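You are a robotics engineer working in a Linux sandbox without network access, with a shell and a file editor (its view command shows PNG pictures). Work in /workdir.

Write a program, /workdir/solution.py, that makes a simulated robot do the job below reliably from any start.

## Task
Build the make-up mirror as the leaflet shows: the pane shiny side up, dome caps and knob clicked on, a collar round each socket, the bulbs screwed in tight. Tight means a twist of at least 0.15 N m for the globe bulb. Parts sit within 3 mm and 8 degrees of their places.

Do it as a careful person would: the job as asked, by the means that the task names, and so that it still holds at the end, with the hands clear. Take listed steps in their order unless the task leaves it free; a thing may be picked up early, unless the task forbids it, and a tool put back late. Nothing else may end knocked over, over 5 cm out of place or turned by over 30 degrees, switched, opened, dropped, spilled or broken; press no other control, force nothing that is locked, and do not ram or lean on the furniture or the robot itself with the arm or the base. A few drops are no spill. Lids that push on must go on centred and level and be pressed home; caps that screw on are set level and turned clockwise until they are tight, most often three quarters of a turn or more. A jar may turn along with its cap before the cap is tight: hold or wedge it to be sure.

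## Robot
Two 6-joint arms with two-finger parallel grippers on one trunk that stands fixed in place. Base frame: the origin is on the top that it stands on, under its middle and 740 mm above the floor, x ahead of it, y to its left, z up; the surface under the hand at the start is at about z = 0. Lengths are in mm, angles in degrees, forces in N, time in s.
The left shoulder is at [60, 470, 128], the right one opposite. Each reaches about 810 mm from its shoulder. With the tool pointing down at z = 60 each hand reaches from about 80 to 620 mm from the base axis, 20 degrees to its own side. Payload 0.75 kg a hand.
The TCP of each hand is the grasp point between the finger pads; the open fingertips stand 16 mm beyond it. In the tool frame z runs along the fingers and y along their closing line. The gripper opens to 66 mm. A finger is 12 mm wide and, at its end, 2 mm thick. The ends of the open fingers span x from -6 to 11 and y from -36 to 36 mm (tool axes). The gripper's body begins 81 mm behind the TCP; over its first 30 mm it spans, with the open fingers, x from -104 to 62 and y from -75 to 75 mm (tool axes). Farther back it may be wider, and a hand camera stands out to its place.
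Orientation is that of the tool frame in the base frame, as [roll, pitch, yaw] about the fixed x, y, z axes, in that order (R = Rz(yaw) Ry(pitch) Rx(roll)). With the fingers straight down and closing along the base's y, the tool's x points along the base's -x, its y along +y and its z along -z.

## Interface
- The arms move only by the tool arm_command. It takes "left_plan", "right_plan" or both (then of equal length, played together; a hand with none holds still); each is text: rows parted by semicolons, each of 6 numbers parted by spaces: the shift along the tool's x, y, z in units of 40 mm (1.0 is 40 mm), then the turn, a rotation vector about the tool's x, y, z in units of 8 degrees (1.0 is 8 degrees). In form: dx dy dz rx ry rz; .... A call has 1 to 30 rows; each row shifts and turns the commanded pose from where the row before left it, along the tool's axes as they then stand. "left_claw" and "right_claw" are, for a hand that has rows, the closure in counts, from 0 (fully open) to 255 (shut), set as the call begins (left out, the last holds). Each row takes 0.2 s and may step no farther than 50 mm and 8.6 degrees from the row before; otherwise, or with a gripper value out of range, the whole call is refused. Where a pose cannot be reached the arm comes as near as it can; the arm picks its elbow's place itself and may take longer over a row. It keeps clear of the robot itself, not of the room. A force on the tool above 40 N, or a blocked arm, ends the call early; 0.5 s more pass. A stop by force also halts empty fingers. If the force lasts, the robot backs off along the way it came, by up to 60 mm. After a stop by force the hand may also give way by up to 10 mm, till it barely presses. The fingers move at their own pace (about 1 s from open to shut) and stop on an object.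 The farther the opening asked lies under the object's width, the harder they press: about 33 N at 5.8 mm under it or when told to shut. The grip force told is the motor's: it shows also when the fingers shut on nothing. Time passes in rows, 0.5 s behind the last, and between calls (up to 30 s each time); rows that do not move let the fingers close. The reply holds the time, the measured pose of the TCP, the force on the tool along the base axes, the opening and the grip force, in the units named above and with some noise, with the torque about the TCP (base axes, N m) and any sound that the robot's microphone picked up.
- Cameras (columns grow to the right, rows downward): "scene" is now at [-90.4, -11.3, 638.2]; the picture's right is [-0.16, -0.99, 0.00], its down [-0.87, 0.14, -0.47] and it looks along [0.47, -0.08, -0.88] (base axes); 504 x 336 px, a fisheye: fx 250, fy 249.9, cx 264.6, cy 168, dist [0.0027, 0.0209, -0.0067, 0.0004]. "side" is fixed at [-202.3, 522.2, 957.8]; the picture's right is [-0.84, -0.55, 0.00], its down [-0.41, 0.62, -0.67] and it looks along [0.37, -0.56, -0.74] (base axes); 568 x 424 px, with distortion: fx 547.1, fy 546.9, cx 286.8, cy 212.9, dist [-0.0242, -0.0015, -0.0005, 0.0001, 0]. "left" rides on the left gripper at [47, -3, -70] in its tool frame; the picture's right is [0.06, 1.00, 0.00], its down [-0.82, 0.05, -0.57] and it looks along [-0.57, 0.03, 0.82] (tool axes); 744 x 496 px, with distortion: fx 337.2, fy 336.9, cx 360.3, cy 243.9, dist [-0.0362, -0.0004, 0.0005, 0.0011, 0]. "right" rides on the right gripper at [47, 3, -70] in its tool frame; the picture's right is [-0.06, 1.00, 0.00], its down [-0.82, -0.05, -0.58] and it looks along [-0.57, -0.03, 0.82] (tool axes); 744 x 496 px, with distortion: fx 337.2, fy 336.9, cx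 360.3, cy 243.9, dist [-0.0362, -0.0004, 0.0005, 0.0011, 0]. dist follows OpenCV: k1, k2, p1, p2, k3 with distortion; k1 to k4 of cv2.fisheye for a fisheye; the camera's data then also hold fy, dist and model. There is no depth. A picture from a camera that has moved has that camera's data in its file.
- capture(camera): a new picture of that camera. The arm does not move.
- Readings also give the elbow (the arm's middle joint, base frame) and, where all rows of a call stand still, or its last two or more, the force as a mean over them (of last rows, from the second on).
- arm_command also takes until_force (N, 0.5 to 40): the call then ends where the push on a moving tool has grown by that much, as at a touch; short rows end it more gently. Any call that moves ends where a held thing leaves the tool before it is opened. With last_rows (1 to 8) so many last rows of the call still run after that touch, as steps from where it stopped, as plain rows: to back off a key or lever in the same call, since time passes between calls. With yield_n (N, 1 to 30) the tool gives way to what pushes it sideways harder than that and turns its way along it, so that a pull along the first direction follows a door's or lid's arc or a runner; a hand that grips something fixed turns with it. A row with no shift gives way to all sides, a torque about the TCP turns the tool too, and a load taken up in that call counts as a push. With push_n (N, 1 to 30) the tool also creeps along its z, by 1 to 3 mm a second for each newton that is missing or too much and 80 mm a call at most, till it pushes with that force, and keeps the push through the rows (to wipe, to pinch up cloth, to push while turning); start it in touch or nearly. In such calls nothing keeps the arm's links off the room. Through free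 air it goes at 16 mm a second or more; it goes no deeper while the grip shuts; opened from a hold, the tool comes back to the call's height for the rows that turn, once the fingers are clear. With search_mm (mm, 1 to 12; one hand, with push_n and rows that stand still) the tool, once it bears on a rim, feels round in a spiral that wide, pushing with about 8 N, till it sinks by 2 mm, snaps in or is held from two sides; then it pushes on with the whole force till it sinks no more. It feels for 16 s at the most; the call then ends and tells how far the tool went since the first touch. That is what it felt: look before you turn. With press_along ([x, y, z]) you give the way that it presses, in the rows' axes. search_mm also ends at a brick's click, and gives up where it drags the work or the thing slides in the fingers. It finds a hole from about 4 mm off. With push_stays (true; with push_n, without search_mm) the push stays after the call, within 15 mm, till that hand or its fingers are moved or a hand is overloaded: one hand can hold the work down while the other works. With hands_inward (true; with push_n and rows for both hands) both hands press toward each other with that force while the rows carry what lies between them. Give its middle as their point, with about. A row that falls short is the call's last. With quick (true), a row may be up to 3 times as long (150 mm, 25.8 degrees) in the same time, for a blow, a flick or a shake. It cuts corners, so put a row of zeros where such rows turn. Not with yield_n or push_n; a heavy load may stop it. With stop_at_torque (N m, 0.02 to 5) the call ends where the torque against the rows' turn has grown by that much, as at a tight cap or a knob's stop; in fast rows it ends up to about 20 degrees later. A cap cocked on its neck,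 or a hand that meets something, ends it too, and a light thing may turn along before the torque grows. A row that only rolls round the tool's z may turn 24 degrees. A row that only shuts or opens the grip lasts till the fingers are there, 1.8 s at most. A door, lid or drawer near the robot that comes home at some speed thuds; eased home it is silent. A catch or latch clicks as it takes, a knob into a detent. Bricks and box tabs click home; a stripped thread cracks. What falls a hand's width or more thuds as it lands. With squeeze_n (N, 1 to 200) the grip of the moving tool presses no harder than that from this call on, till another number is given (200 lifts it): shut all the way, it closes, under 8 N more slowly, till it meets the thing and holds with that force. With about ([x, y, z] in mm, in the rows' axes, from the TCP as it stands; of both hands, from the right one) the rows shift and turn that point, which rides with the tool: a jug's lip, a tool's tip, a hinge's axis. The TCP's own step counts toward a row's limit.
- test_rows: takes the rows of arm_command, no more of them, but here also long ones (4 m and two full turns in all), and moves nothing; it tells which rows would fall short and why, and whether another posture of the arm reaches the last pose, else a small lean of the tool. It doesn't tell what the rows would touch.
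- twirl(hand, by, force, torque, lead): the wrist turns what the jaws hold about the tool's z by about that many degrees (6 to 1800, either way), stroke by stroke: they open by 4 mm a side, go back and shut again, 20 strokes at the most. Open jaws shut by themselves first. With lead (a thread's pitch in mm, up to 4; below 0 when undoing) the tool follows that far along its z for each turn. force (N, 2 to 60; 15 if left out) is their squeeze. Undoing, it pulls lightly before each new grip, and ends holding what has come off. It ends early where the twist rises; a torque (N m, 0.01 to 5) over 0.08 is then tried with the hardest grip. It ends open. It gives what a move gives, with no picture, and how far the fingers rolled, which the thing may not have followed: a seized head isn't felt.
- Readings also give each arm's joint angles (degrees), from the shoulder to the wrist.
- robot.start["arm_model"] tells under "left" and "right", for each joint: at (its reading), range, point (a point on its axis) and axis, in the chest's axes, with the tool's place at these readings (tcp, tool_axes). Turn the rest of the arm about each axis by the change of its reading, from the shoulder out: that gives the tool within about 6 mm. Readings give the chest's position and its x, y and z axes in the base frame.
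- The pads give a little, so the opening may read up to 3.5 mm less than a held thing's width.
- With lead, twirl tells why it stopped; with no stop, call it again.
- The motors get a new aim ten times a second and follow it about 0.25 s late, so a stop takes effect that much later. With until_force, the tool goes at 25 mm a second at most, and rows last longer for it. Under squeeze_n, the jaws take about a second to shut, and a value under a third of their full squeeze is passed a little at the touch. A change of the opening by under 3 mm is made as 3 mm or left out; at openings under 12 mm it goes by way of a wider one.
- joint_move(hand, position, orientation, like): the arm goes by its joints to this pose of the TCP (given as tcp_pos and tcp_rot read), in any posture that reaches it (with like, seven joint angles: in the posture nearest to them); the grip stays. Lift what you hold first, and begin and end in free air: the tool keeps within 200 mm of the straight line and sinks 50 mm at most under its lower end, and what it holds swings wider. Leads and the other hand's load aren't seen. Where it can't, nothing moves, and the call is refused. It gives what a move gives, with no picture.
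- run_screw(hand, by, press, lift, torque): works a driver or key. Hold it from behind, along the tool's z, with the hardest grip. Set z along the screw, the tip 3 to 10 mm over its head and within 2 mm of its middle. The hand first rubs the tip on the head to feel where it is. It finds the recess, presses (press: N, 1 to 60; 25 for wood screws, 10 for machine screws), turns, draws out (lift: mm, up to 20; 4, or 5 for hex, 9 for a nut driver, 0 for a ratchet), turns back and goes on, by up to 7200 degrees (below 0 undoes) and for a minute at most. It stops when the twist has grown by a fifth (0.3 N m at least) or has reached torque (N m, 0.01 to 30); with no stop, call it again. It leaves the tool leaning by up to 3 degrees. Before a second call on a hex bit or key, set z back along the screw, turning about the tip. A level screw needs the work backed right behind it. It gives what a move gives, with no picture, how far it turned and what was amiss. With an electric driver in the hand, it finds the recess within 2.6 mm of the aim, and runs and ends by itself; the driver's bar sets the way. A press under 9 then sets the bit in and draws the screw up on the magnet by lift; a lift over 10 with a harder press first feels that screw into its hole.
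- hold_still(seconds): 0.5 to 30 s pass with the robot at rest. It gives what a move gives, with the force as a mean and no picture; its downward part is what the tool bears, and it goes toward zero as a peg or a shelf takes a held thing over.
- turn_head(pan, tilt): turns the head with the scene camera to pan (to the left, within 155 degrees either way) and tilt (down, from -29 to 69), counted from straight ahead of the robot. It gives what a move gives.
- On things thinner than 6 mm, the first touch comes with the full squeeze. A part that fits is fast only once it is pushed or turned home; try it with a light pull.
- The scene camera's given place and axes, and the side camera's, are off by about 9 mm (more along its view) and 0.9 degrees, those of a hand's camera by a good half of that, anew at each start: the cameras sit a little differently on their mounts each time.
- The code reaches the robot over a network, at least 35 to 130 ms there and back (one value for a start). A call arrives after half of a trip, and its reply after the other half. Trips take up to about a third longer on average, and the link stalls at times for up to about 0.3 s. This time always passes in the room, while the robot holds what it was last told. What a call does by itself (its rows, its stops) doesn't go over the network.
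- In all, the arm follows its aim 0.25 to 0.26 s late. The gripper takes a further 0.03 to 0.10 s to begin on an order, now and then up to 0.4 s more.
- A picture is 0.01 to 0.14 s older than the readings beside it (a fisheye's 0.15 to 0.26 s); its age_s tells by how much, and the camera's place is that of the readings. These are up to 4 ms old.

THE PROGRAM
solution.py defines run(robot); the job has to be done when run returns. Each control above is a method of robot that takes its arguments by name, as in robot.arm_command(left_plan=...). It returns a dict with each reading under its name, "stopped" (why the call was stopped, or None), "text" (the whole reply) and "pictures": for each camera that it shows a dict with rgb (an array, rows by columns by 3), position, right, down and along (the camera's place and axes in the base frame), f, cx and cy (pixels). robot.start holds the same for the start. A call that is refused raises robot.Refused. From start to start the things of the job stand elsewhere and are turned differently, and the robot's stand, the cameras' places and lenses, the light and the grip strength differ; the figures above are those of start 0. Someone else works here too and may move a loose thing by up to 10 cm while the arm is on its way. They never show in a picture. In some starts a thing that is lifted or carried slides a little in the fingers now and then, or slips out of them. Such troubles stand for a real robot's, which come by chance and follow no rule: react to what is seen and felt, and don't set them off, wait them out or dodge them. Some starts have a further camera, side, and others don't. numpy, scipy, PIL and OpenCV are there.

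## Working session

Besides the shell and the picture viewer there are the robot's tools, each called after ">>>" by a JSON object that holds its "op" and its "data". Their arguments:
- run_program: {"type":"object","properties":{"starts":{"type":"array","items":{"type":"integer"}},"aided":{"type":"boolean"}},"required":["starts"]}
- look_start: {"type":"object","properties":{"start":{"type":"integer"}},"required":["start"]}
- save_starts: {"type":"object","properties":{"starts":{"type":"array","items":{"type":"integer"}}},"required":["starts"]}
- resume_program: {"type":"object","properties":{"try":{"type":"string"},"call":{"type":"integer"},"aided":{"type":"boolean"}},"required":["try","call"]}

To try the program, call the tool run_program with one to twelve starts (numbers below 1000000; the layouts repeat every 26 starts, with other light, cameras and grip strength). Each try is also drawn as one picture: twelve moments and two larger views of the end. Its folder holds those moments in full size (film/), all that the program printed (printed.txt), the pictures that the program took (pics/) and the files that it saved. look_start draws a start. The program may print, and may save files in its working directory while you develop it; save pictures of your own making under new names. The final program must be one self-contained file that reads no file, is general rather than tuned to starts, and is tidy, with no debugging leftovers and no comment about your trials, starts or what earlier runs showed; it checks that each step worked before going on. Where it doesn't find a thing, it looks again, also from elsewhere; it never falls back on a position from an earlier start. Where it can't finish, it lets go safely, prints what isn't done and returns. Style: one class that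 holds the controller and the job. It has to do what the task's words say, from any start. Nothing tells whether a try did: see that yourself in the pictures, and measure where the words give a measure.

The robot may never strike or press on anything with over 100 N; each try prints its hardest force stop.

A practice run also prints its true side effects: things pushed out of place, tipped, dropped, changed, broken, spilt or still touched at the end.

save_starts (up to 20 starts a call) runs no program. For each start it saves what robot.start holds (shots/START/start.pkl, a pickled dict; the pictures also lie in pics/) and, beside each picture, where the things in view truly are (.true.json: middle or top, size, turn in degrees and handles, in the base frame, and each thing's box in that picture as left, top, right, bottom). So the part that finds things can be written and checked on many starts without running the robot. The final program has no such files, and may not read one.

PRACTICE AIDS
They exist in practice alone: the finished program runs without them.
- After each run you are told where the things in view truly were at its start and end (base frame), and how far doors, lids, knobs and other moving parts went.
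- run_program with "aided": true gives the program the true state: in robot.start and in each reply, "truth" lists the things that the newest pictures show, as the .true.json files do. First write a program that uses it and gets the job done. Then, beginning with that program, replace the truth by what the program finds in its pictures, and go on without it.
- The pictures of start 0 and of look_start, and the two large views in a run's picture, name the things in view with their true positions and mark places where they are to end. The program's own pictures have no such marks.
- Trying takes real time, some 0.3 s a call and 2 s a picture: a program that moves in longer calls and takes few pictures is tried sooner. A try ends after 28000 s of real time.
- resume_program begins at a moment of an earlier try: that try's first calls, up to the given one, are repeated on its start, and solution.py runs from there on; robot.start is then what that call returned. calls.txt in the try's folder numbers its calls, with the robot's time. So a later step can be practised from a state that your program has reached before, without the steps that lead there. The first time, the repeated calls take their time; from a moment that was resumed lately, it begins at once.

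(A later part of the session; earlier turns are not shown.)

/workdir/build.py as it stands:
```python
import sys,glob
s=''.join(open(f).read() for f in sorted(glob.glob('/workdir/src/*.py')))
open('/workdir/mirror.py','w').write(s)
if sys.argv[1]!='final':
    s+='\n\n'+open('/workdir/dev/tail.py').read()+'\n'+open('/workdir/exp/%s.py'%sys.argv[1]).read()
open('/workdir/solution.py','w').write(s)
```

```bash
cd /workdir; cat src/e_parts.py
```

```text
    # ---- Choosing grasps ----

    def best(self, arm, tools, blocks, width, back=(0, 0, 0), up=0, near=None):
        """Costs of tool poses that are reached from a pose `back` along the tool and `up`."""
        q, before = self.joints(arm, tools), self.joints(arm, lifted(tools @ shift(*back), up))
        leeway = self.leeway(arm, q)
        q[~(np.minimum(leeway, self.leeway(arm, before)) > 1).all(1) | (abs(q - before).max(1) > 50)] = np.nan
        cost = self.crowding(arm, q, blocks, width)
        before[~np.isfinite(cost)] = np.nan
        cost += self.crowding(arm, before, blocks, width) / 2 + self.unease(tools)
        strain = np.maximum(8 - leeway, 0) @ (1, 1, 1, 1, 2, 1) / 4 + abs(q[:, 3]) / 60
        strain += np.maximum(55 - q[:, 2], 0) / 9 + np.maximum(41 - q[:, 2], 0) / 2
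        effort = self.effort(arm.q if near is None else near, q)
        return np.nan_to_num(cost + strain, nan=np.inf, posinf=np.inf) + effort / 4

    @staticmethod
    def grasp_poses(part, width, cramped):
        """Tool poses that hold a part between the fingertips, and the tilt of each; more where it is cramped."""
        kind, upright, facing = part.kind, part.pose[2, 2], bearing(part.pose[:3, 2])
        headings, tilts = facing + np.arange(0, 360, 5 if cramped else 10), np.arange(-56, 57, 8)
        if kind is BULB:
            slopes = (0, -12, 12, -22, 22, -30, 30) if cramped else (0,)
            tools, tilts = tool_poses(part.pose[:3, 3], (3.8, 0, 7), headings, tilts, slopes)
            tools[:, 2, 3] += np.clip(6 - fingers_lowest(tools, width), 0, 3)
            return tools, tilts
        if abs(upright) < 0.85:
            middle = carry(part.pose, (0, 0, 9.5))
            skews, slopes = ((0, -12, 12, -24, 24), (0, -12, 12, -22, 22)) if cramped else ((0, -15, 15), (0,))
            headings = facing + np.add.outer((0, 90, 180, 270), skews).ravel()
            tools, tilts = tool_poses(middle, (3.8, 0, 11.7), headings, tilts, slopes)
            tools[:, 2, 3] += np.maximum(middle[2] - kind.radius + 1.5 - fingers_lowest(tools, width), 0)
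            return tools, tilts
        foot = carry(part.pose, (0, 0, kind.height * (upright < 0)))
        tools, tilts = tool_poses(foot, (3.8, 0, 11.7), headings, tilts, (0, -10, 10) if cramped else (0,))
        tools[:, 2, 3] += foot[2] + (3 if kind is COLLAR or cramped else 4.5) - fingers_lowest(tools, width)
        return tools, tilts

    def grasps(self, arm, part, to_fit, cramped=False):
        """The best grasp at each tilt, as records of cost, tool pose, opening and the part's pose in the tool."""
        kind = part.kind
        width = min(2 * kind.radius + (20 if not cramped else 9 if abs(part.pose[2, 2]) > 0.85 else 11), OPEN_WIDTH)
        tools, tilts = self.grasp_poses(part, width, cramped)
        grips, blocks = inv(tools) @ part.pose, self.obstacles(skip=part)
        extra, askew = abs(tilts) / (12 if kind is COLLAR else 25), abs(grips[:, 1, 2])
        if kind is BULB:
            blocks += part_blocks(BULB, part.pose)[1:]
            slant = slant_of(grips)
            extra += np.maximum(6 - fingers_lowest(tools, width), 0)
            extra[askew > (0.55 if cramped else 0.35)] = np.inf
            if to_fit or lean_of(part.pose) < 30:
                extra = abs(slant - 38) / 8 + np.maximum(slant - 46, 0) / 2 + 8 * askew
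                extra[(slant < 26) | (slant > 60) | (askew > 0.35)] = np.inf
        else:
            extra += np.where(askew < 0.7, 4 * askew, 2 + 4 * np.sqrt(1 - np.minimum(askew, 1) ** 2))
            extra[to_fit & ((grips[:, 2, 2] > -0.45) | (askew > 0.7))] = np.inf
        cost = np.full(len(tools), np.inf)
        tried = np.isfinite(extra)
        if tried.any():
            cost[tried] = extra[tried] + self.best(arm, tools[tried], blocks, width, (0, 0, -HOVER))
            cost[np.isnan(self.joints(arm, lifted(tools, 25))).any(1)] = np.inf
        picks = [np.where(tilts == tilt, cost, np.inf).argmin() for tilt in set(tilts[np.isfinite(cost)])]
        return by_cost(Record(arm=arm, part=part, cost=cost[i], tool=tools[i], width=width,
                              grip=squared(kind, grips[i])) for i in picks)

    def open_seats(self, kind):
        return [seat for seat in range(len(kind.seats))
                if not any(part.kind is kind and part.seat == seat for part in self.fitted)]

    def insertion(self, arm, part, grip, near=None):
        """The best open seat and the tool pose with the part in it; None if the arm reaches none with this grip."""
        if grip[2, 2] > -0.45 or part.kind is BULB and slant_of(grip) < BASE_IN_SIGHT:
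            return None
        kind, blocks, places = part.kind, self.obstacles(skip=part), []
        edge_on = 0 if kind is BULB else 40 * max(-grip[0, 2] - 0.55, 0)  # a low camera measures part and seat badly
        strays = self.loose_blocks(skip=part)
        for seat in self.open_seats(kind):
            point = self.on_frame(kind.seats[seat], kind.seated + THREAD_LENGTH * (kind is BULB))
            if not strays or distance_to(strays, point[None])[0] > kind.radius + 1:
                tools = placements(grip, point, 0)
                cost = self.best(arm, tools, blocks, 2 * kind.radius + 10, up=kind.entry - kind.seated + 20, near=near)
                places.append(Record(cost=cost.min() + edge_on, tool=tools[cost.argmin()], seat=seat))
        return cheapest(places)

    def direct_plan(self, arm, part, limit=np.inf):
        """The best grasp from which the same arm can fit the part; None if there is none under the limit."""
        best = None
        for grasp in self.grasps(arm, part, True)[:8]:
            if grasp.cost < limit:
                place = self.insertion(arm, part, grasp.grip, self.joints(arm, grasp.tool))
                if place and grasp.cost + place.cost < limit:
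                    limit = grasp.cost + place.cost
                    best = Record(cost=limit, grasp=grasp, lay=None)
        return best

    @staticmethod
    def resting_leans(kind, grip):
        """How a part can be laid down from a grip, best first: bulbs lying, others upright, sideways or overturned."""
        if kind is BULB:
            return [LYING_LEAN]
        return [0, 90] if grip[2, 2] < -0.62 else [90, 180]

    def resting_places(self, arm, part, lean):
        """Free places on the table where this arm may lay a part, for itself or the other arm to fit it from there."""
        kind, blocks, places = part.kind, self.obstacles(skip=part), []
        spots = np.array([(x, y, 8) for x in range(90, 600, 20) for y in range(-600, 601, 20)], float)
        room = distance_to(blocks, spots) - kind.radius
        depth, tilts = (7, (32, 44, 56)) if kind is BULB else (19.5, (0, 20, 40))
        usual = tool_poses(np.zeros(3), (3.8, 0, depth), [0], tilts)[0]
        takers = [taker for taker in self.arms if any(self.insertion(taker, part, inv(tool)) for tool in usual)]
        for taker in takers or [arm]:
            reach = np.array([norm(spots[:, :2] - each.base[:2, 3], axis=1) for each in (arm, taker)])
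            awkward = np.maximum(reach - 480, 0).sum(0) / 80 + np.maximum(300 - reach, 0).sum(0) / 40
            awkward += 30 / np.maximum(room, 1) + norm(spots - self.frame[:3, 3], axis=1) / 1000
            awkward[room < 16] = np.inf
            for _ in range(7):
                if np.isfinite(awkward.min()):
                    spot = spots[awkward.argmin()]
                    awkward[norm(spots - spot, axis=1) < 55] = np.inf
                    outward = bearing(spot - taker.base[:3, 3])
                    height = {0: 0, 180: kind.height}.get(lean, kind.radius)
                    for turn in range(90, 271, 20) if lean % 180 else (0,):
                        M = pose(spin(2, outward + turn) @ spin(1, lean), (spot[0], spot[1], height))
                        if kind is not BULB or distance_to(blocks, carry(M, [(0, 0, -32), (0, 0, -55)])).min() > 24:
                            places.append(Record(arm=taker, kind=kind, pose=M, onward=None))
        return places

    def onward_cost(self, place):
        """What it takes to fit a part from a resting place, at once or after laying it down once more."""
        plan = self.direct_plan(place.arm, place)
        if plan:
            return plan.cost
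        return DEAD_END - 2 * min(len(self.grasps(place.arm, place, False)), 10)

    def laying(self, arm, part, grip, places, near=None, steeper=0):
        """The best tool pose in which to lay a held part down at one of these places; its cost includes the fitting.

        steeper: by so much a bulb stands up on its base when it is let go.
        """
        blocks, lays = self.obstacles(skip=part), []
        for place in places:
            lean = lean_of(place.pose) - steeper
            tools = placements(grip, place.pose[:3, 3], lean)
            if 1 < lean < 179:
                turn = bearing(place.pose[:3, 2]) - bearing(tools[0, :3, :3] @ grip[:3, 2])
                tools = placements(grip, place.pose[:3, 3], lean, [turn])
            width = 2 * part.kind.radius + 10
            drop = max(1.5 - fingers_lowest(tools[0], width), 0.8 * BULB_LENGTH * np.radians(steeper))
            cost = self.best(arm, lifted(tools, drop), blocks, width, up=40, near=near) + drop ** 2 / 8
            lays.append(Record(cost=cost.min(), tool=lifted(tools[cost.argmin()], drop), place=place))
        lays = by_cost(lays)
        known, self.loose = self.loose, [other for other in self.loose if other is not part]
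        for lay in lays:
            if lay.place.onward is None:
                lay.place.onward = self.onward_cost(lay.place)
            lay.cost += lay.place.onward
        self.loose = known
        return cheapest(lays)

    def relay_plan(self, parts, cramped):
        """The best way to move a part to where an arm can take it and fit it."""
        plans, places = [], {}
        for part in parts:
            for arm in self.arms:
                for grasp in self.grasps(arm, part, False, cramped)[:6 if part.pose[2, 2] > 0.85 else 15]:
                    for lean in self.resting_leans(part.kind, grasp.grip)[:1 + cramped]:
                        if grasp.cost + RELAY_COST < min((plan.cost for plan in plans), default=np.inf):
                            key = arm.name, lean
                            places[key] = places.get(key) or self.resting_places(arm, part, lean)
                            lay = self.laying(arm, part, grasp.grip, places[key], self.joints(arm, grasp.tool))
                            if lay:
                                plans.append(Record(cost=grasp.cost + lay.cost + RELAY_COST, grasp=grasp, lay=lay))
        return cheapest(plans)

    def plan(self, kind):
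        """Which part of a kind to take next and how, and where to lay it down if it has to change hands or grips.

        Parts on or beside the frame come first, since what is fitted later would be in the way of taking them.
        None if no part can be taken where it lies.
        """
        parts = self.lying_about(kind)
        if not parts:
            raise RuntimeError("a %s is not to be found" % kind.name)
        away = distance_to([block(self.frame, FRAME_HALF, 200)], np.array([part.pose[:3, 3] for part in parts]))
        for reach in 0, 90 if kind is BULB else 0, np.inf:
            group, best = [part for part, distance in zip(parts, away) if distance < reach], None
            for part, arm in itertools.product(group, self.arms):
                best = self.direct_plan(arm, part, best.cost if best else np.inf) or best
            if best is None or best.cost > RELAY_COST + 6:
                best = cheapest([plan for plan in (best, self.relay_plan(group, False)) if plan])
            best = best or self.relay_plan(group, True)
            if best and (best.cost < 16 or reach == np.inf):
                return best
        return None

    def hooks(self, arm, part):
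        """Tool poses with one tip of the open fingers in an upright collar."""
        blocks, hooks = self.obstacles(skip=part), []
        mouth = carry(part.pose, (0, 0, COLLAR.height - HOOK_DEPTH))
        for side, short, (x, tilts) in itertools.product((-1, 1), (0, 5), ((8.8, range(65)), (-1, range(-52, 0, 2)))):
            tip = np.array([x, side * (OPEN_WIDTH / 2 + 7), 15.5 + short])
            tools, tilts = tool_poses(mouth, tip, range(0, 360, 2), tilts)
            cost = self.best(arm, tools, blocks, OPEN_WIDTH, up=30) + abs(tilts) / 12 + short
            hooks += [Record(arm=arm, tip=tip, tool=tools[i], width=OPEN_WIDTH, slack=8, cost=cost[i])
                      for i in np.argsort(cost)[:3] if cost[i] < np.inf]
        return hooks

    def shoves(self, arm, part, direction):
        """Tool poses with the fingertips low behind a part, best side by side and a little apart."""
        kind, middle, tip, shoves = part.kind, self.middle(part), np.array([3.8, 0, 13.5]), []
        for width, slack in itertools.product((kind.radius, 0), (7, 14, 45)):
            behind = middle - (kind.radius + 5 + slack) * direction
            tools, tilts = tool_poses(behind, tip, bearing(direction) + np.arange(0, 360, 30), range(-56, 57, 8))
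            tools[:, 2, 3] += middle[2] - kind.radius * 0.7 - fingers_lowest(tools, width)
            cost = self.best(arm, tools, self.obstacles(), width, up=40) + abs(tilts) / 25 + slack / 20
            cost += 4 * abs(tools[:, :3, 1] @ direction) if width else 3
            cost[tools[:, :3, 2] @ direction < -0.4] = np.inf
            shoves += [Record(arm=arm, tip=tip, tool=tools[i], width=width, slack=slack, cost=cost[i])
                       for i in np.argsort(cost)[:5] if cost[i] < np.inf]
        return shoves

    def drag_plans(self, part, length):
        """Ways to pull or push a part this far, to where it can be taken."""
        kind, blocks, plans = part.kind, self.obstacles(skip=part), []
        hookable = kind is COLLAR and lean_of(part.pose) < 15
        hooks = [hook for arm in self.arms if hookable for hook in self.hooks(arm, part)]
        for direction in ring(1, (0, 0, 0), 12) @ self.frame[:3, :3].T:
            way = np.outer(np.linspace(0.2, 1, 5), direction)
            moved = Record(kind=kind, pose=pose(at=length * direction) @ part.pose)
            free = distance_to(blocks, self.middle(part) + length * way).min() > 0.6 * kind.radius
            grasp = cheapest(grasp for arm in self.arms if free for grasp in self.grasps(arm, moved, False, True))
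            if grasp is None:
                continue
            for start in hooks + [shove for arm in self.arms for shove in self.shoves(arm, part, direction)]:
                plan = Record(**vars(start), part=part, moved=moved, way=(length + start.slack) * direction)
                tools = pose(at=(length + start.slack) * way) @ start.tool
                plan.cost += self.best(start.arm, tools, blocks, start.width, up=30).max() + grasp.cost
                plan.cost += 6 * max(direction @ -start.tool[:3, 2], 0)  # a tip that is drawn backward may ride up
< truncated lines 238-243 >
... view, kind, starts, spread, pivot=None):
        """The best fit of a part from several starts, trying no more once one fits well."""
        tries = []
        for start in starts:
            tries.append(self.fit_part(view, kind, start, spread, pivot))
            if tries[-1].share > 0.8:
                break
        return best_fit(tries)

    def find_again(self, view, part):
        """The record of a loose part, renewed from a close view."""
        kind, part.doubt = part.kind, np.inf
        self.observe(view)
        for new in self.loose:
            if new.kind is kind and new.doubt < 1000 and norm((new.pose - part.pose)[:3, 3]) < 25:
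                return new
        if any(other is part for other in self.loose):
            if kind is BULB:
                seen = self.fit_bulb(view, part.pose[:3, 3])
            else:
                starts = [pose(at=step * view.pose[:3, 1]) @ part.pose for step in (0, 3, -3)]
                seen = self.track(view, kind, starts, (4, 4, 2, 5, 5, 0))
            if seen.share > (0.48 if kind is BULB else 0.6) and seen.whole > 0.4:
                part.pose, part.doubt = seen.pose, 500
                return part
        self.forget(part)
        raise RuntimeError("the %s is no longer where it was" % kind.name)

    def close_in(self, plan, start, width):
        """Look at a plan's part from this pose near it; gives the part and the plan's tool pose as they are then.

        The tool pose is None if the part lies otherwise than the plan had it.
        """
        arm, planned = plan.arm, plan.part.pose
        self.park(self.other(arm))
        self.travel(arm, self.joints(arm, start), width)
        part = self.find_again(self.look(arm), plan.part)
        tool = pose(at=(part.pose - planned)[:3, 3]) @ plan.tool
        crowding = self.crowding(arm, self.joints(arm, tool[None]), self.obstacles(skip=part), width, margin=0)[0]
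        return part, tool if crowding < np.inf and part.pose[:3, 2] @ planned[:3, 2] > np.cos(np.radians(9)) else None

    def drag_out(self, parts):
        """Pull or push one of these parts, which no grasp reaches, into the open."""
        for length in 47, 100, 160:
            plan = cheapest(plan for part in parts for plan in self.drag_plans(part, length))
            if plan:
                break
        else:
            raise RuntimeError("no way is found to take a %s and fit it" % parts[0].kind.name)
        arm, part, tool, hooked = plan.arm, plan.part, plan.tool, plan.width == OPEN_WIDTH
        if hooked:
            part, tool = self.close_in(plan, lifted(tool, 30), plan.width)
        else:
            self.park(self.other(arm))
            self.travel(arm, self.joints(arm, lifted(tool, 40)), plan.width)
        if tool is not None:
            self.settle(arm, lifted(tool, 12), plan.tip, 2, 3)
            self.settle(arm, lifted(tool, 2), plan.tip, 2, 1.5)
            if hooked:
                self.press(arm, 1.5, 6)
            self.glide(arm, pose(at=plan.way) @ self.tool(arm), pace=0.15)
            self.rise(arm, 40)
            part.pose, part.doubt = plan.moved.pose, 1000
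            self.glance(arm, self.middle(part), 260)

    def pick(self, grasp):
        """Look at the part from close by, take it and lift it; false if it lies otherwise than the plan had it."""
        arm, kind, width = grasp.arm, grasp.part.kind, grasp.width
        part, tool = self.close_in(grasp, grasp.tool @ shift(0, 0, -HOVER), width)
        if tool is None:
            return False
        point = carry(inv(tool), part.pose[:3, 3])
        try:
            self.settle(arm, tool @ shift(0, 0, -20), point, 2.5, 4)
            self.settle(arm, tool, point, *((1.8, 3) if kind is BULB else (1.3, 1.3)))
            held = Record(kind=kind, grip=squared(kind, inv(self.tool(arm)) @ part.pose), origin=part.pose, tries=0)
            self.set_fingers(arm, 0, squeeze_n=FULL_SQUEEZE)
            self.forget(part)
            if not self.holds(arm, span(kind, held.grip)):
                raise RuntimeError("the fingers closed to %.0f mm, not on the %s" % (arm.width, kind.name))
        except RuntimeError:
            self.set_fingers(arm, width)
            self.glide(arm, tool @ shift(0, 0, -HOVER))  # going straight up might scoop the part
            raise
        arm.held = held
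        self.rise(arm, 55)
        return True

    @staticmethod
    def holds(arm, size=None):
        """Whether the fingers have stopped on a thing of this size, or else on what the hand is taken to hold."""
        size = size or span(arm.held.kind, arm.held.grip)
        return abs(arm.width - size + 1.5) < min(size / 2, 4.5)

    def measure_grip(self, arm, view):
        """Find how the held part lies in the fingers now; gives the pieces of its body."""
        kind = arm.held.kind
        if not self.holds(arm):
            raise RuntimeError("the %s has slipped out" % kind.name)
        start = view.tool @ arm.held.grip
        pivot = pose(view.tool[:3, :3], centre(kind, start))
        spread = (3, 0.7, 3, 6, 10, 6) if kind is BULB else (2, 0.5, 2, 2, 4, 2 * (kind is COLLAR))

        def fit_from(slides, turns):
            moves = [pose(spin(1, turn), (x, 0, z)) for x, z in slides for turn in turns]
            return self.track(view, kind, [pivot @ move @ inv(pivot) @ start for move in moves], spread, pivot)

        near = [(0, 0), (0, 4), (4, 0), (-4, 0), (0, -4), (0, 8)]
        seen = fit_from(near, [0])
        if seen.share <= (0.6 if kind is CAP else 0.8):  # a cap's outline hardly shows a turn
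            slides = [(0, 0)] + [(-4, 5), (4, 5)] * (kind is BULB)
            seen = best_fit([seen, fit_from(slides, (12, -12, 25, -25, 40, -40, 60, -60))])
        if kind is CAP and seen.share < 0.8:  # the opening hardly tells whether it is held by its ends
            ends = [pivot @ pose(spin(0, turn), (x, 0, z)) @ shift(0, 0, -kind.height / 2)
                    for x, z in near for turn in (-90, 90)]
            crosswise = self.track(view, kind, ends, (2, 1, 2, 6, 0, 6), pivot)
            seen = crosswise if crosswise.share > seen.share + 0.15 else seen
        seen = self.righted(view, seen, spread, pivot)
        if seen.share < 0.5:
            raise RuntimeError("the %s is not seen well in the fingers" % kind.name)
        arm.held.grip = inv(view.tool) @ seen.pose
        if kind is BULB and abs(slant_of(arm.held.grip)) < BASE_IN_SIGHT:  # the base is somewhere behind the globe
            arm.held.grip = pose(spin(1, 165), arm.held.grip[:3, 3])
        return self.bodies(view, kind, seen.pose)

    def aim(self, arm, place):
        """Measure both the frame and the grip over a seat, and give the tool pose with the part at the seat's entry."""
        kind, view = arm.held.kind, self.look(arm)
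        frame = self.measure_frame(view, self.measure_grip(arm, view))
        R = turn_onto(place.tool[:3, :3] @ arm.held.grip[:3, 2], frame[:3, 2]) @ place.tool[:3, :3]
        return pose(R, carry(frame, np.r_[kind.seats[place.seat], kind.entry]) - R @ arm.held.grip[:3, 3])

    def let_go(self, arm):
        self.set_fingers(arm, 2 * arm.held.kind.radius + 12)
        arm.held = None
        self.rise(arm, HOVER)

    def click(self, arm, point):
        """Push down harder and harder until a snap is heard, and let up again.

        Each joint is led by just what it gives, so that the tool neither leans nor pushes sideways.
        """
        leads = forward(arm.q - np.outer(CLICK_FORCES, joint_give(arm.q + arm.offset, point)))[0]
        lowest, step = carry(self.tool(arm), point)[2] - 6, 0
        while not self.snapped and step + 1 < len(leads) and carry(self.tool(arm), point)[2] > lowest:
            if self.command(arm, rows_between(leads[step:step + 2]) + [np.zeros(6)] * 2)["stopped"]:
                return
            step += 1
        self.command(arm, rows_between(leads[step::-1]) + [np.zeros(6)])

    def hover(self, arm, tool):
        """Joint angles with the held part over its seat, drawn back so that it hides little of the seat."""
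        kind, grip = arm.held.kind, arm.held.grip
        above = lifted(tool, kind.entry + 20 - (tool @ grip)[2, 3])
        back = -unit(above[:3, 0] * (1, 1, 0)) * kind.radius * (kind is not BULB)
        q = self.joints(arm, pose(at=np.outer((1, 0.5, 0), back)) @ above)
        free = np.isfinite(self.crowding(arm, q, self.obstacles(), arm.width))
        return q[free.argmax() if free.any() else -1]

    def insert(self, arm, place):
        """Feel the held part into its seat and let go of it; caps and the knob are pressed until they click.

        A part that has turned in the fingers is kept for a new plan.
        """
        kind = arm.held.kind
        bottom, clicks = kind.seated + THREAD_LENGTH * (kind is BULB), kind is CAP or kind is KNOB
        entry = place.tool
        for _ in range(2):
            self.travel(arm, self.hover(arm, entry))
            entry = self.aim(arm, place)
            turn = norm(untwist(inv(entry) @ self.tool(arm))[3:])
            if turn > 10:
                return
            if turn < 4:
                break

        def offset():
            return (self.load_pose(arm) - entry @ arm.held.grip)[:3, 3]

        def sinks(force, rows, **options):
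            self.press(arm, force, rows, **options)
            if bottom + 3 < kind.entry + offset()[2] < kind.entry - 2.5:
                self.press(arm, 4, 12)
            return kind.entry + offset()[2] < kind.engaged

        self.snapped = False
        ahead = -unit(entry[:3, 0] * (1, 1, 0))
        stretch = 2.5 if kind is BULB else 1  # how far off a bulb's base is from the camera is hard to see
        for step in PECKS @ [stretch * ahead, spin(2, 90) @ ahead]:
            aimed = pose(at=step) @ entry
            self.glide(arm, lifted(aimed, 9))
            self.settle(arm, lifted(aimed, 1.8), arm.held.grip[:3, 3], 0.5, 1)
            self.glide(arm, lifted(aimed, -2), pace=0.05)
            if sinks(3, 8):
                break
        else:
            if kind is not BULB:
                sinks(4, 5, search_mm=4)
        entered = kind.entry + offset()[2] < kind.engaged and norm(offset()[:2]) < (5 if clicks else 9)
        if entered and clicks:
            self.click(arm, arm.held.grip[:3, 3])
        if not self.snapped and (not entered or clicks and norm(offset()[:2]) > 4):
            raise RuntimeError("the %s does not enter its seat" % kind.name)
        part = self.note_fitted(kind, place.seat, bottom)
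        self.let_go(arm)
        part.done = clicks and self.snapped
        if kind is not BULB and not part.done:
            self.inspect(arm, self.look(arm), part)

    def inspect(self, arm, view, part):
        """See how a part lies that was left at its seat. It is done, or gets pressed home, or counts as loose again."""
        kind = part.kind
        frame = self.measure_frame(view, self.bodies(view, kind, self.seat_pose(part)))
        home = frame @ shift(*kind.seats[part.seat], kind.seated)
        traces = partial(body_traces, kind=kind)
        seen = best_fit([fit(view, traces, lifted(home, up), (0.5, 0.5, 2, 1, 1, 0), (6, 4, 3, 2)) for up in (0, 3, 6)])
        off = carry(inv(home), seen.pose[:3, 3]) if seen.share > 0.6 and seen.count > 15 else np.full(3, np.inf)
        part.tries += 1
        if norm(off[:2]) < 2.5 and lean_of(seen.pose) < 6:
            if off[2] < 2.5 and (kind is COLLAR or part.tries > 2):
                part.done = True
                return
            if kind is not COLLAR and off[2] < kind.engaged - kind.seated + 1 and part.tries < 3:
                return self.push_home(arm, part, carry(home, (0, 0, off[2] + kind.height)))
        leans = [pose(spin(2, yaw) @ spin(1, lean)) for lean in (15, 30) for yaw in range(0, 360, 45)]
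        starts = [lifted(home, up) @ shift(0, 0, 8) @ M @ shift(0, 0, -8) for M in [np.eye(4)] + leans
                  for up in np.linspace(0, kind.entry - kind.seated, 3)]
        seen = self.track(view, kind, starts, (3, 3, 3, 6, 6, 0))
        if seen.share > 0.65 and seen.whole > 0.4:
            self.loose.append(Record(kind=kind, pose=seen.pose, doubt=500))
        elif part.tries < 4 and overlap(view, home, kind, (view.masks[kind.colour] - 0.3) * (view.hidden == 0)) >= 0:
            raise RuntimeError("it is not clear whether the %s is home" % kind.name)
        self.unfit(part)
        raise RuntimeError("the %s is not home in its seat" % kind.name)

    def note_fitted(self, kind, seat, height):
        self.fitted.append(Record(kind=kind, seat=seat, height=height, done=False, tries=0))
        return self.fitted[-1]

    def unfit(self, part):
        self.fitted = [other for other in self.fitted if other is not part]

    def push_home(self, arm, part, top):
        """Press on the top of a cap or the knob with the shut fingertips."""
        tip = FINGER_CORNERS.mean(0)
        tools, tilts = tool_poses(top + (0, 0, 3), tip, range(0, 360, 15), range(-24, 37, 6))
        cost = self.best(arm, tools, self.obstacles(skip=part), 0, up=20) + abs(tilts) / 6
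        if cost.min() == np.inf:
            raise RuntimeError("the %s cannot be pressed from above" % part.kind.name)
        tool = tools[cost.argmin()]
        lowest = min(FINGER_CORNERS * (1, 0, 1), key=lambda corner: tool[2, :3] @ corner)
        tool = tool @ pose(at=tip - lowest)
        self.snapped = False
        self.travel(arm, self.joints(arm, lifted(tool, 20)), 0)
        self.settle(arm, tool, lowest, 0.7, 1.5)
        self.press(arm, 3, 4)
        self.click(arm, lowest)
        part.done = self.snapped
        self.rise(arm, 30)

    def laying_held(self, arm, places):
        for steeper in (0, 14, 28) if arm.held.kind is BULB else (0,):
            lay = self.laying(arm, arm.held, arm.held.grip, places, steeper=steeper)
            if lay:
                return lay
        return None

    def lay_down(self, arm, lay):
        """Set the held part down on the table, once the place is seen to be free and the grip to be fit for it."""
        kind, target = arm.held.kind, lay.place.pose
        self.travel(arm, self.joints(arm, lifted(lay.tool, 40)))
        view = self.look(arm)
        self.observe(self.hiding(view, self.measure_grip(arm, view), 6))
        lay = self.laying_held(arm, [lay.place])
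        if lay is None or distance_to(self.obstacles(), target[None, :3, 3])[0] < kind.radius + 6:
            raise RuntimeError("the %s cannot be laid down here" % kind.name)
        self.travel(arm, self.joints(arm, lifted(lay.tool, 25)))
        self.settle(arm, lifted(lay.tool, 7), arm.held.grip[:3, 3], 3, 2)
        self.press(arm, 1.5, 6)
        laid = pose(target[:3, :3], np.r_[self.load_pose(arm)[:2, 3], target[2, 3]])
        self.loose.append(Record(kind=kind, pose=laid, doubt=1000))
        self.let_go(arm)
        self.observe(self.look(arm))
```

```bash
cd /workdir; cat src/c_motion.py; cat src/z_job.py
```

```text
class MirrorBuilder:
    """The controller and the job. A step that goes wrong raises RuntimeError, and is then tried anew."""

    def __init__(self, robot):
        self.robot = robot
        self.casts = {}
        self.frame = self.leaflet = self.rack = self.pane = self.rest = None
        self.pane_fitted = False
        self.loose, self.fitted = [], []
        self.snapped = False
        self.frame_in_doubt = False
        self.searches = 0
        self.shunned = []  # tool poses at which something went wrong; plans keep away from them
        self.left, self.right = self.arms = [self.new_arm("left", 1), self.new_arm("right", -1)]
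        self.busy = self.left
        self.read(robot.start)
        for arm in self.arms:
            camera = camera_pose(robot.start["pictures"][arm.name])
            arm.mount = arm.read_mount = inv(arm.shoulder @ forward(arm.q)[0]) @ camera

    # ---- Arms ----

    @staticmethod
    def new_arm(name, side):
        """base, offset and mount are the true shoulder, joint zeros and camera, once calibrated."""
        shoulder = shift(60, 470 * side, 128)
        return Record(name=name, side=side, shoulder=shoulder, base=shoulder, offset=np.zeros(6), mount=None,
                      read_mount=None, q=None, sense=np.zeros(6), width=OPEN_WIDTH, held=None, calibrated=False,
                      range=JOINT_RANGE if side > 0 else np.sort(JOINT_RANGE * MIRRORED, axis=0),
                      home=np.array([12 * side, -12, 82, 0, 105, 0.]))

    def read(self, reply):
        for arm in self.arms:
            roll, pitch, yaw = reply[arm.name + "_tcp_rot"]
            tool = pose(spin(2, yaw) @ spin(1, pitch) @ spin(0, roll), reply[arm.name + "_tcp_pos"])
            q = backward(inv(arm.shoulder) @ tool)
            if not np.isfinite(q).all():
                q = np.delete(reply[arm.name + "_joint angles"], 2) * (MIRRORED if arm.side > 0 else 1)
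            arm.q, arm.width = q, reply[arm.name + "_gripper_width"]
        self.snapped |= "snap" in str(reply.get("heard"))
        return reply

    def holder(self):
        return next((arm for arm in self.arms if arm.held), None)

    def nearest_arm(self, point):
        return min(self.arms, key=lambda arm: norm((point - arm.base[:3, 3])[:2]))

    def other(self, arm):
        return self.right if arm is self.left else self.left

    @staticmethod
    def tool(arm, q=None):
        """Where the tool truly is, now or at the joint readings q."""
        return arm.base @ forward((arm.q if q is None else q) + arm.offset)[0]

    @staticmethod
    def joints(arm, tool):
        """The joint readings at which the tool truly has these poses; NaN where it cannot."""
        true = backward(inv(arm.base) @ tool)
        q = true - arm.offset
        allowed = ((q > arm.range[0]) & (q < arm.range[1])).all(-1) & (true[..., 2] > STRAIGHTEST_ELBOW)
        return np.where(allowed[..., None], q, np.nan)

    @staticmethod
    def leeway(arm, q):
        """How far each joint is from the end of its range."""
        return np.minimum(q - arm.range[0], arm.range[1] - q)

    def command(self, arm, rows, width=None, **options):
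        self.busy = arm
        for first in range(0, len(rows), 30):
            options[arm.name + "_plan"] = "; ".join(" ".join("%.5f" % v for v in row) for row in rows[first:first + 30])
            if width is not None:
                options[arm.name + "_claw"] = int(round(255 * (1 - np.clip(width / OPEN_WIDTH, 0, 1))))
            reply = self.read(self.robot.arm_command(**options))
            if reply["stopped"]:
                break
        return reply

    def drive(self, arm, goals, width=None, pace=1.0, rest=None):
        """Move through these joint angles, with the command leading the joints by their lag.

        rest: the share of the lead for friction that stays once the arm is there; under all of it the joints creep on.
        """
        corners = np.vstack([arm.q, goals])
        path = np.vstack([np.linspace(a, b, int(abs(b - a).max()) + 2)[:-1] for a, b in zip(corners, corners[1:])]
                         + [corners[-1]])
        tools = forward(path)[0]
        steps = untwist(inv(tools[:-1]) @ tools[1:])
        length = np.r_[0, np.cumsum(np.maximum(norm(steps[:, :3], axis=1) / 45, norm(steps[:, 3:], axis=1) / 8) + 1e-9)]
        count = int(length[-1] / pace + 1.9)
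        share = np.cumsum(np.r_[0.5, np.ones(count - 2), 0.4] if count > 1 else [1])
        stops = np.stack([np.interp(share / share[-1] * length[-1], length, joint) for joint in path.T], 1)
        commands, last = [arm.q + joint_lag(arm.q, arm.sense)], arm.q
        for q in stops:
            moving = abs(q - last) > 0.04
            arm.sense, last = np.where(moving, np.sign(q - last), arm.sense), np.where(moving, q, last)
            commands.append(q + joint_lag(q, arm.sense))
        commands += commands[-1:] * 2
        if rest is not None:
            arm.sense = np.zeros(6) + rest
            commands += [commands[-1], stops[-1] + joint_lag(stops[-1], arm.sense)]
        reply = self.command(arm, rows_between(forward(commands)[0]), width)
        if reply["stopped"]:
            raise RuntimeError("the %s arm was stopped: %s" % (arm.name, reply["stopped"]))
        return reply

    def line(self, arm, start, end):
        """Joint angles along the straight way between two poses of the tool."""
        step = untwist(inv(start) @ end)
        count = int(max(norm(step[:3]) / 8, norm(step[3:]) / 3)) + 1
        return self.joints(arm, np.array([start @ twist(step * (i + 1) / count) for i in range(count)]))

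    def glide(self, arm, goal, width=None, pace=0.5, rest=None):
        way = self.line(arm, self.tool(arm), goal)
        if np.isnan(way[-1]).any():
            raise RuntimeError("the %s arm cannot reach its goal" % arm.name)
        return self.drive(arm, way[~np.isnan(way).any(1)], width, pace, rest)

    def settle(self, arm, goal, point, within, depth=None, rest=0):
        """Glide to a pose, and correct until the tool's `point` is that near its place, across and in height.

        The joints stick and jump, so the demand is eased from try to try.
        Corrections that add up mean that the hand is blocked.
        """
        self.glide(arm, goal, rest=rest)
        wanted, offs = self.joints(arm, goal), []
        for ease in 1, 1, 1, 1, 1, 1.3, 1.6, 2, 2, 2.5, 3, 3, 3, 3:
            offs.append(carry(self.tool(arm), point) - carry(goal, point))
            if norm(offs[-1][:2]) < ease * within and abs(offs[-1][2]) < ease * (depth or within):
                return
            if norm(np.sum(offs[1:], axis=0)) > 13:
                break
            self.drive(arm, arm.q + 0.7 * (wanted - arm.q), pace=0.5, rest=rest)
        raise RuntimeError("the %s arm stays %.0f mm off its goal" % (arm.name, norm(offs[-1])))

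    def rise(self, arm, height, width=None):
        """Go straight up, as far as the arm can."""
        way = self.line(arm, self.tool(arm), lifted(self.tool(arm), height))
        way = way[~np.isnan(way).any(1)]
        self.drive(arm, way if len(way) else arm.q - (0, height / 9, 0, 0, 0, 0), width, 0.5)

    def set_fingers(self, arm, width, **options):
        return self.command(arm, np.zeros((1, 6)), width, **options)

    def press(self, arm, force, rows, **options):
        """Creep straight down until the tool pushes with this force."""
        down = [float(v) for v in -self.tool(arm)[2, :3]]
        return self.command(arm, np.zeros((rows, 6)), push_n=force, press_along=down, **options)

    def load_pose(self, arm):
        return self.tool(arm) @ arm.held.grip

    # ---- Keeping clear ----

    def arm_blocks(self, arm):
        """The hand, the forearm and a held pane as obstacles to the other arm."""
        tool, elbow, wrist = forward(arm.q + arm.offset)
        fingers, body = carry(tool, [(0, 0, -25), (-20, 0, -105)])
        balls = [(fingers, 50), (body, 90), (wrist, 55), ((wrist + elbow) / 2, 70)]
        pane = [pane_block(self.load_pose(arm))] if arm.held and arm.held.kind is None else []
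        return pane + [block(pose(at=at), (0, 0), at[2] + radius, radius, at[2] - radius)
                       for point, radius in balls for at in [carry(arm.base, point)]]

    def base_blocks(self):
        return [post(arm.base[:2, 3], radius, top) for arm in self.arms for radius, top in ((108, 22), (80, 170))]

    def mast_blocks(self):
        foot = (self.left.base[:2, 3] + self.right.base[:2, 3]) / 2 - (60, 0)
        return [post(foot, 55, 45), post(foot, 38, 700, lean=-0.08)]

    def rack_blocks(self):
        return [] if self.rack is None else [block(self.rack, RACK_HALF, RACK_TOP)]

    def furniture(self):
        wall = block(shift(850, 0, 0), (60, 2000), 2000)
        blocks = self.base_blocks() + self.mast_blocks() + self.rack_blocks() + [wall]
        if self.leaflet is not None:
            middle = self.leaflet @ shift(36, 0, 0)
            blocks.append(block(middle, (40, LEAFLET_HALF_WIDTH), LEAFLET_TOP, 6, lean=LEAFLET_LEAN))
        if self.rest is not None:
            blocks += [block(self.rest @ shift(x, 0, 0), half, top) for x, half, top in REST_PIECES]
        return blocks

    def pane_blocks(self):
        return [] if self.pane is None else [pane_block(self.pane)]

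    def frame_blocks(self):
        if self.frame is None:
            return []
        blocks = [block(self.frame, FRAME_HALF, BOARD_TOP)]
        for axis, side in itertools.product((0, 1), (-1, 1)):
            across = np.eye(2)[axis]
            middle = pose(at=np.r_[side * across * (FRAME_HALF - 6), 0])
            blocks.append(block(self.frame @ middle, np.where(across, 6, FRAME_HALF), BORDER_TOP))
        posts = (SOCKETS, 11, SOCKET_TOP), (STUDS, 8, STANDOFF_TOP), (STUDS, 3.5, PIN_TOP), ([SHAFT], 3, SHAFT_TOP)
        return blocks + [post(self.on_frame(place), radius, top) for places, radius, top in posts for place in places]

    def on_frame(self, place, height=0):
        return carry(self.frame, np.r_[place, height])

    def seat_pose(self, part):
        return self.frame @ shift(*part.kind.seats[part.seat], part.height)

    def ground(self, point):
        """The heights at which a part could rest at this point."""
        def over(M, half):
            return M is not None and (abs(carry(inv(M), point)[:2]) < half).all()

        if self.pane_fitted and over(self.pane, PANE_HALF):
            return [STANDOFF_TOP + PANE_THICKNESS]
        if over(self.frame, FRAME_HALF):
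            on_socket = norm(carry(inv(self.frame), point)[:2] - SOCKETS, axis=1).min() < 14
            return [BOARD_TOP] + [SOCKET_TOP] * int(on_socket)
        return [RACK_TOP if over(self.rack, RACK_HALF) else 0]

    def loose_blocks(self, skip):
        return [piece for part in self.loose if part is not skip for piece in part_blocks(part.kind, part.pose)]

    def obstacles(self, skip=None):
        """Everything that stands on the table, except one part or the "pane"."""
        blocks = self.furniture() + self.frame_blocks() + self.loose_blocks(skip)
        for part in self.fitted:
            blocks += [] if part is skip else part_blocks(part.kind, self.seat_pose(part))
        return blocks + ([] if skip == "pane" else self.pane_blocks())

    @staticmethod
    def load_balls(held):
        """Balls that cover a held thing, in the tool's axes."""
        if held is None:
            return np.zeros((0, 4))
        if held.kind is BULB:
            balls = np.array([(0, 0, 0, 22.5), (0, 0, -32, 14), (0, 0, -51, 7)])
        elif held.kind is None:
            balls = np.array([(x, y, 2.5, 6) for x in np.linspace(-82, 82, 7) for y in np.linspace(-87, 87, 7)])
        else:
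            balls = np.array([(0, 0, held.kind.height / 2, held.kind.radius + 1)])
        return np.c_[carry(held.grip, balls[:, :3]), balls[:, 3]]

    def gaps(self, arm, q, blocks, width, load=None):
        """For each set of joint angles, the room around each ball of the gripper, its load and the forearm."""
        q = np.atleast_2d(q)
        tool, elbow, wrist = forward(q + arm.offset)
        balls = np.vstack([gripper_balls(width), self.load_balls(load)])
        forearm = np.stack([elbow + share * (wrist - elbow) for share in (0, 0.3, 0.55, 0.8)], 1)
        points = carry(arm.base, np.concatenate([carry(tool, balls[:, :3]), forearm], 1))
        room = np.concatenate([distance_to(blocks, points[i:i + 64]) for i in range(0, len(points), 64)])
        read = carry(arm.shoulder @ forward(q)[0], gripper_balls(width)[:, :3])
        room[:, :read.shape[1]] = np.minimum(room[:, :read.shape[1]], distance_to(KEEP_OUT, read))
        return np.minimum(room, points[..., 2]) - np.r_[balls[:, 3], [36] * 4]

    def crowding(self, arm, q, blocks, width, margin=1):
        """A cost for coming near things: infinite where the arm cannot go or would come within the margin."""
        cost, reached = np.full(len(q), np.inf), ~np.isnan(q).any(1)
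        if reached.any():
            gaps = self.gaps(arm, q[reached], blocks, width)
            radius = np.r_[gripper_balls(width)[:, 3], [36] * 4]
            least, ample = np.where(radius > 13, 2.5, 0) + margin - 1, np.minimum(1.5 * radius, 22)
            near = (np.maximum(1 - gaps / ample, 0) ** 2).sum(1)
            cost[reached] = np.where((gaps > least).all(1), near, np.inf)
        return cost

    @staticmethod
    def effort(start, q):
        """Roughly the seconds that a move takes."""
        return np.nan_to_num(norm((q - start) * (1.6, 1.6, 1.3, 1, 1, 1), axis=-1) / 40, nan=np.inf)

    def unease(self, tools):
        """A cost for tool poses like those at which something went wrong before."""
        cost = np.zeros(len(tools))
        for shunned in self.shunned:
            apart = untwist(inv(shunned) @ tools)
            cost += 4 * ((norm(apart[:, :3], axis=1) < 70) & (norm(apart[:, 3:], axis=1) < 22))
        return cost

    def travel(self, arm, goal, width=None, pace=1.0):
        """Go to joint angles in free air, arching over whatever is in the way."""
        if np.isnan(goal).any():
            raise RuntimeError("the %s arm cannot reach its goal" % arm.name)
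        blocks, start = self.obstacles() + self.arm_blocks(self.other(arm)), arm.q
        spread = max(arm.width, width or 0)
        raises = [np.array(step, float) for step in [(0, 0, 0, 0, 0, 0), (0, -8, 0, 0, 0, 0), (0, -18, 0, 0, 0, 0),
                                                     (0, -14, -14, 0, 0, 0), (0, -35, 15, 0, 0, 0)]]
        routes = [[start + a, goal + b] for a in raises for b in raises]
        drawn_in = [np.r_[end[0], arm.home[1:5], end[5]] for end in (start, goal)]
        routes += [[start + a, *drawn_in, goal + b] for a in raises[:3] for b in raises[:3]]
        routes = [np.vstack([start, np.clip(route, *arm.range), goal]) for route in routes]
        ends = self.gaps(arm, [start, goal], blocks, spread, arm.held).min(1)
        best = (-np.inf, None)
        for route in sorted(routes, key=lambda route: self.effort(route[:-1], route[1:]).sum()):
            path = np.vstack([np.linspace(a, b, int(abs(b - a).max() / 2) + 2) for a, b in zip(route, route[1:])])
            away = self.effort(start, path), self.effort(goal, path)
            wanted = np.minimum(22, np.minimum(ends[0] - 1 + 15 * away[0], ends[1] - 1 + 15 * away[1]))
            spare = (self.gaps(arm, path, blocks, spread, arm.held).min(1) - wanted).min()
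            if spare > best[0]:
                best = (spare, route)
            if spare >= 0:
                break
        if best[0] < -12:
            raise RuntimeError("the %s arm finds no free way" % arm.name)
        self.drive(arm, best[1][1:], width, pace)
        if norm((self.tool(arm) - self.tool(arm, goal))[:3, 3]) > 25:
            raise RuntimeError("the %s arm fell short of its goal" % arm.name)

    def park(self, arm):
        if abs(arm.q - arm.home)[:5].max() > 5:
            self.travel(arm, np.r_[arm.home[:5], arm.q[5]])

    # ---- The job ----

    def prepare(self):
        """Find the large things, calibrate both arms and look the table over."""
        for arm in self.arms:
            self.park(arm)
        if not self.left.calibrated:
            self.find_large_things()
        for arm in self.arms:
            if not arm.calibrated:
                self.calibrate(arm)
                if self.rack is not None and arm is self.nearest_arm(self.rack[:3, 3]):
                    self.glance(arm, self.rack[:3, 3], 330)
                self.survey(arm)
                self.park(arm)

    def search(self, places, everywhere):
        """Look for missing parts at these places, and then over the whole table, each time from other sides."""
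        turn = (90, -90, 0)[self.searches % 3]
        for place in places:
            arm = self.nearest_arm(place)
            if self.missing():
                self.glance(arm, place, 330, True, turn if everywhere else None)
        for arm in self.arms if everywhere else []:
            self.survey(arm, True, turn)
        self.searches += everywhere

    def frame_places(self):
        return [self.on_frame((x, 0), BOARD_TOP) for x in (-110, 110)]

    def unfinished(self, kind):
        return len(kind.seats) - sum(part.kind is kind and part.done for part in self.fitted)

    def fit_next(self, kind):
        """Take one step toward fitting all parts of a kind."""
        arm, lay = self.holder(), None
        if arm is None:
            for part in self.fitted:
                if not part.done:
                    return self.finish(part)
            if not self.lying_about(kind) and self.searches < 6:
                self.search(self.frame_places(), True)
            self.look_closer([part for part in self.lying_about(kind)
                              if kind is not BULB and lean_of(part.pose) > 30 and part.doubt > 280])
            plan = self.plan(kind)
            if plan is None:
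                self.look_closer(self.lying_about(kind))
                plan = self.plan(kind)
            if plan is None:
                return self.drag_out(self.lying_about(kind))
            arm, lay = plan.grasp.arm, plan.lay
            if not self.pick(plan.grasp):
                return
        arm.held.tries += 1
        place = None if lay or arm.held.tries > 4 else self.insertion(arm, arm.held, arm.held.grip)
        if place:
            self.insert(arm, place)
        else:
            self.lay_down(arm, lay or self.place_to_lay(arm))

    def finish(self, part):
        if part.kind is BULB:
            return self.screw_in(part)
        point = self.seat_pose(part)[:3, 3]
        arm = self.nearest_arm(point)
        self.park(self.other(arm))
        self.inspect(arm, self.look_at(arm, point, 190, (60, 50, 70, 40)), part)

    def place_to_lay(self, arm):
        held = arm.held
        for lean in self.resting_leans(held.kind, held.grip):
            lay = self.laying_held(arm, self.resting_places(arm, held, lean))
            if lay:
                return lay
        raise RuntimeError("no place is found to lay the %s down" % held.kind.name)

    def put_away(self):
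        arm = self.holder()
        if arm.held.kind is None:
            self.return_pane(arm)
        else:
            self.lay_down(arm, self.place_to_lay(arm))

    def recover(self):
        """After a trouble: see what is still held, get clear, find a frame that has moved, look for what is lost."""
        arm = self.busy
        places = [self.tool(arm)[:3, 3]]
        if arm.held and not self.holds(arm):
            places.append(arm.held.origin[:3, 3])
            arm.held = None
        if places[0][2] < 200:
            self.rise(arm, 40)
        if self.frame_in_doubt:
            self.find_frame_again(self.other(self.holder()) if self.holder() else self.nearest_arm(self.frame[:3, 3]))
        if self.holder() is None and self.right.calibrated:
            self.search([place * (1, 1, 0) for place in places] + self.frame_places(), False)

    def attempt(self, step):
        """Run a step. If it goes wrong, say so and keep later plans away from where the hand was."""
        try:
            step()
            return True
        except (RuntimeError, ValueError, self.robot.Refused) as trouble:
            print(trouble)
            self.shunned.append(self.tool(self.busy))
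            return False

    def persist(self, step, done, tries):
        """Repeat a step until it is done; false if that takes too many tries."""
        for _ in range(tries):
            if not done() and not self.attempt(step):
                self.attempt(self.recover)
        return done()

    def build(self):
        going = self.persist(self.prepare, lambda: self.right.calibrated, 4)
        going = going and self.persist(self.fit_pane, lambda: self.pane_fitted, 14)
        for kind in KINDS:
            tries = 5 * len(kind.seats) + 12
            going = going and self.persist(partial(self.fit_next, kind), lambda: not self.unfinished(kind), tries)
        self.persist(self.put_away, lambda: self.holder() is None, 3)
        for arm in self.arms:
            self.attempt(lambda: self.park(arm))
        left = ["the pane"] * (not self.pane_fitted) + ["%d %s" % (self.unfinished(kind), kind.name) for kind in KINDS
                                                        if self.unfinished(kind)]
        print("Not fitted: " + ", ".join(left) if left else "The mirror is built.")


def run(robot):
    MirrorBuilder(robot).build()
```

```bash
cd /workdir; python build.py final; awk 'length>120' solution.py | wc -l; wc -l solution.py; python -m pyflakes solution.py 2>&1 | head; grep -n "open(\|pickle\|truth\|import " solution.py; cp solution.py tmp/final_v9.py
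```

```text
0
2490 solution.py
python3.13: No module named pyflakes
7:import itertools
8:from functools import partial
9:from types import SimpleNamespace as Record
11:import cv2
12:import numpy as np
13:from numpy.linalg import inv, norm
```

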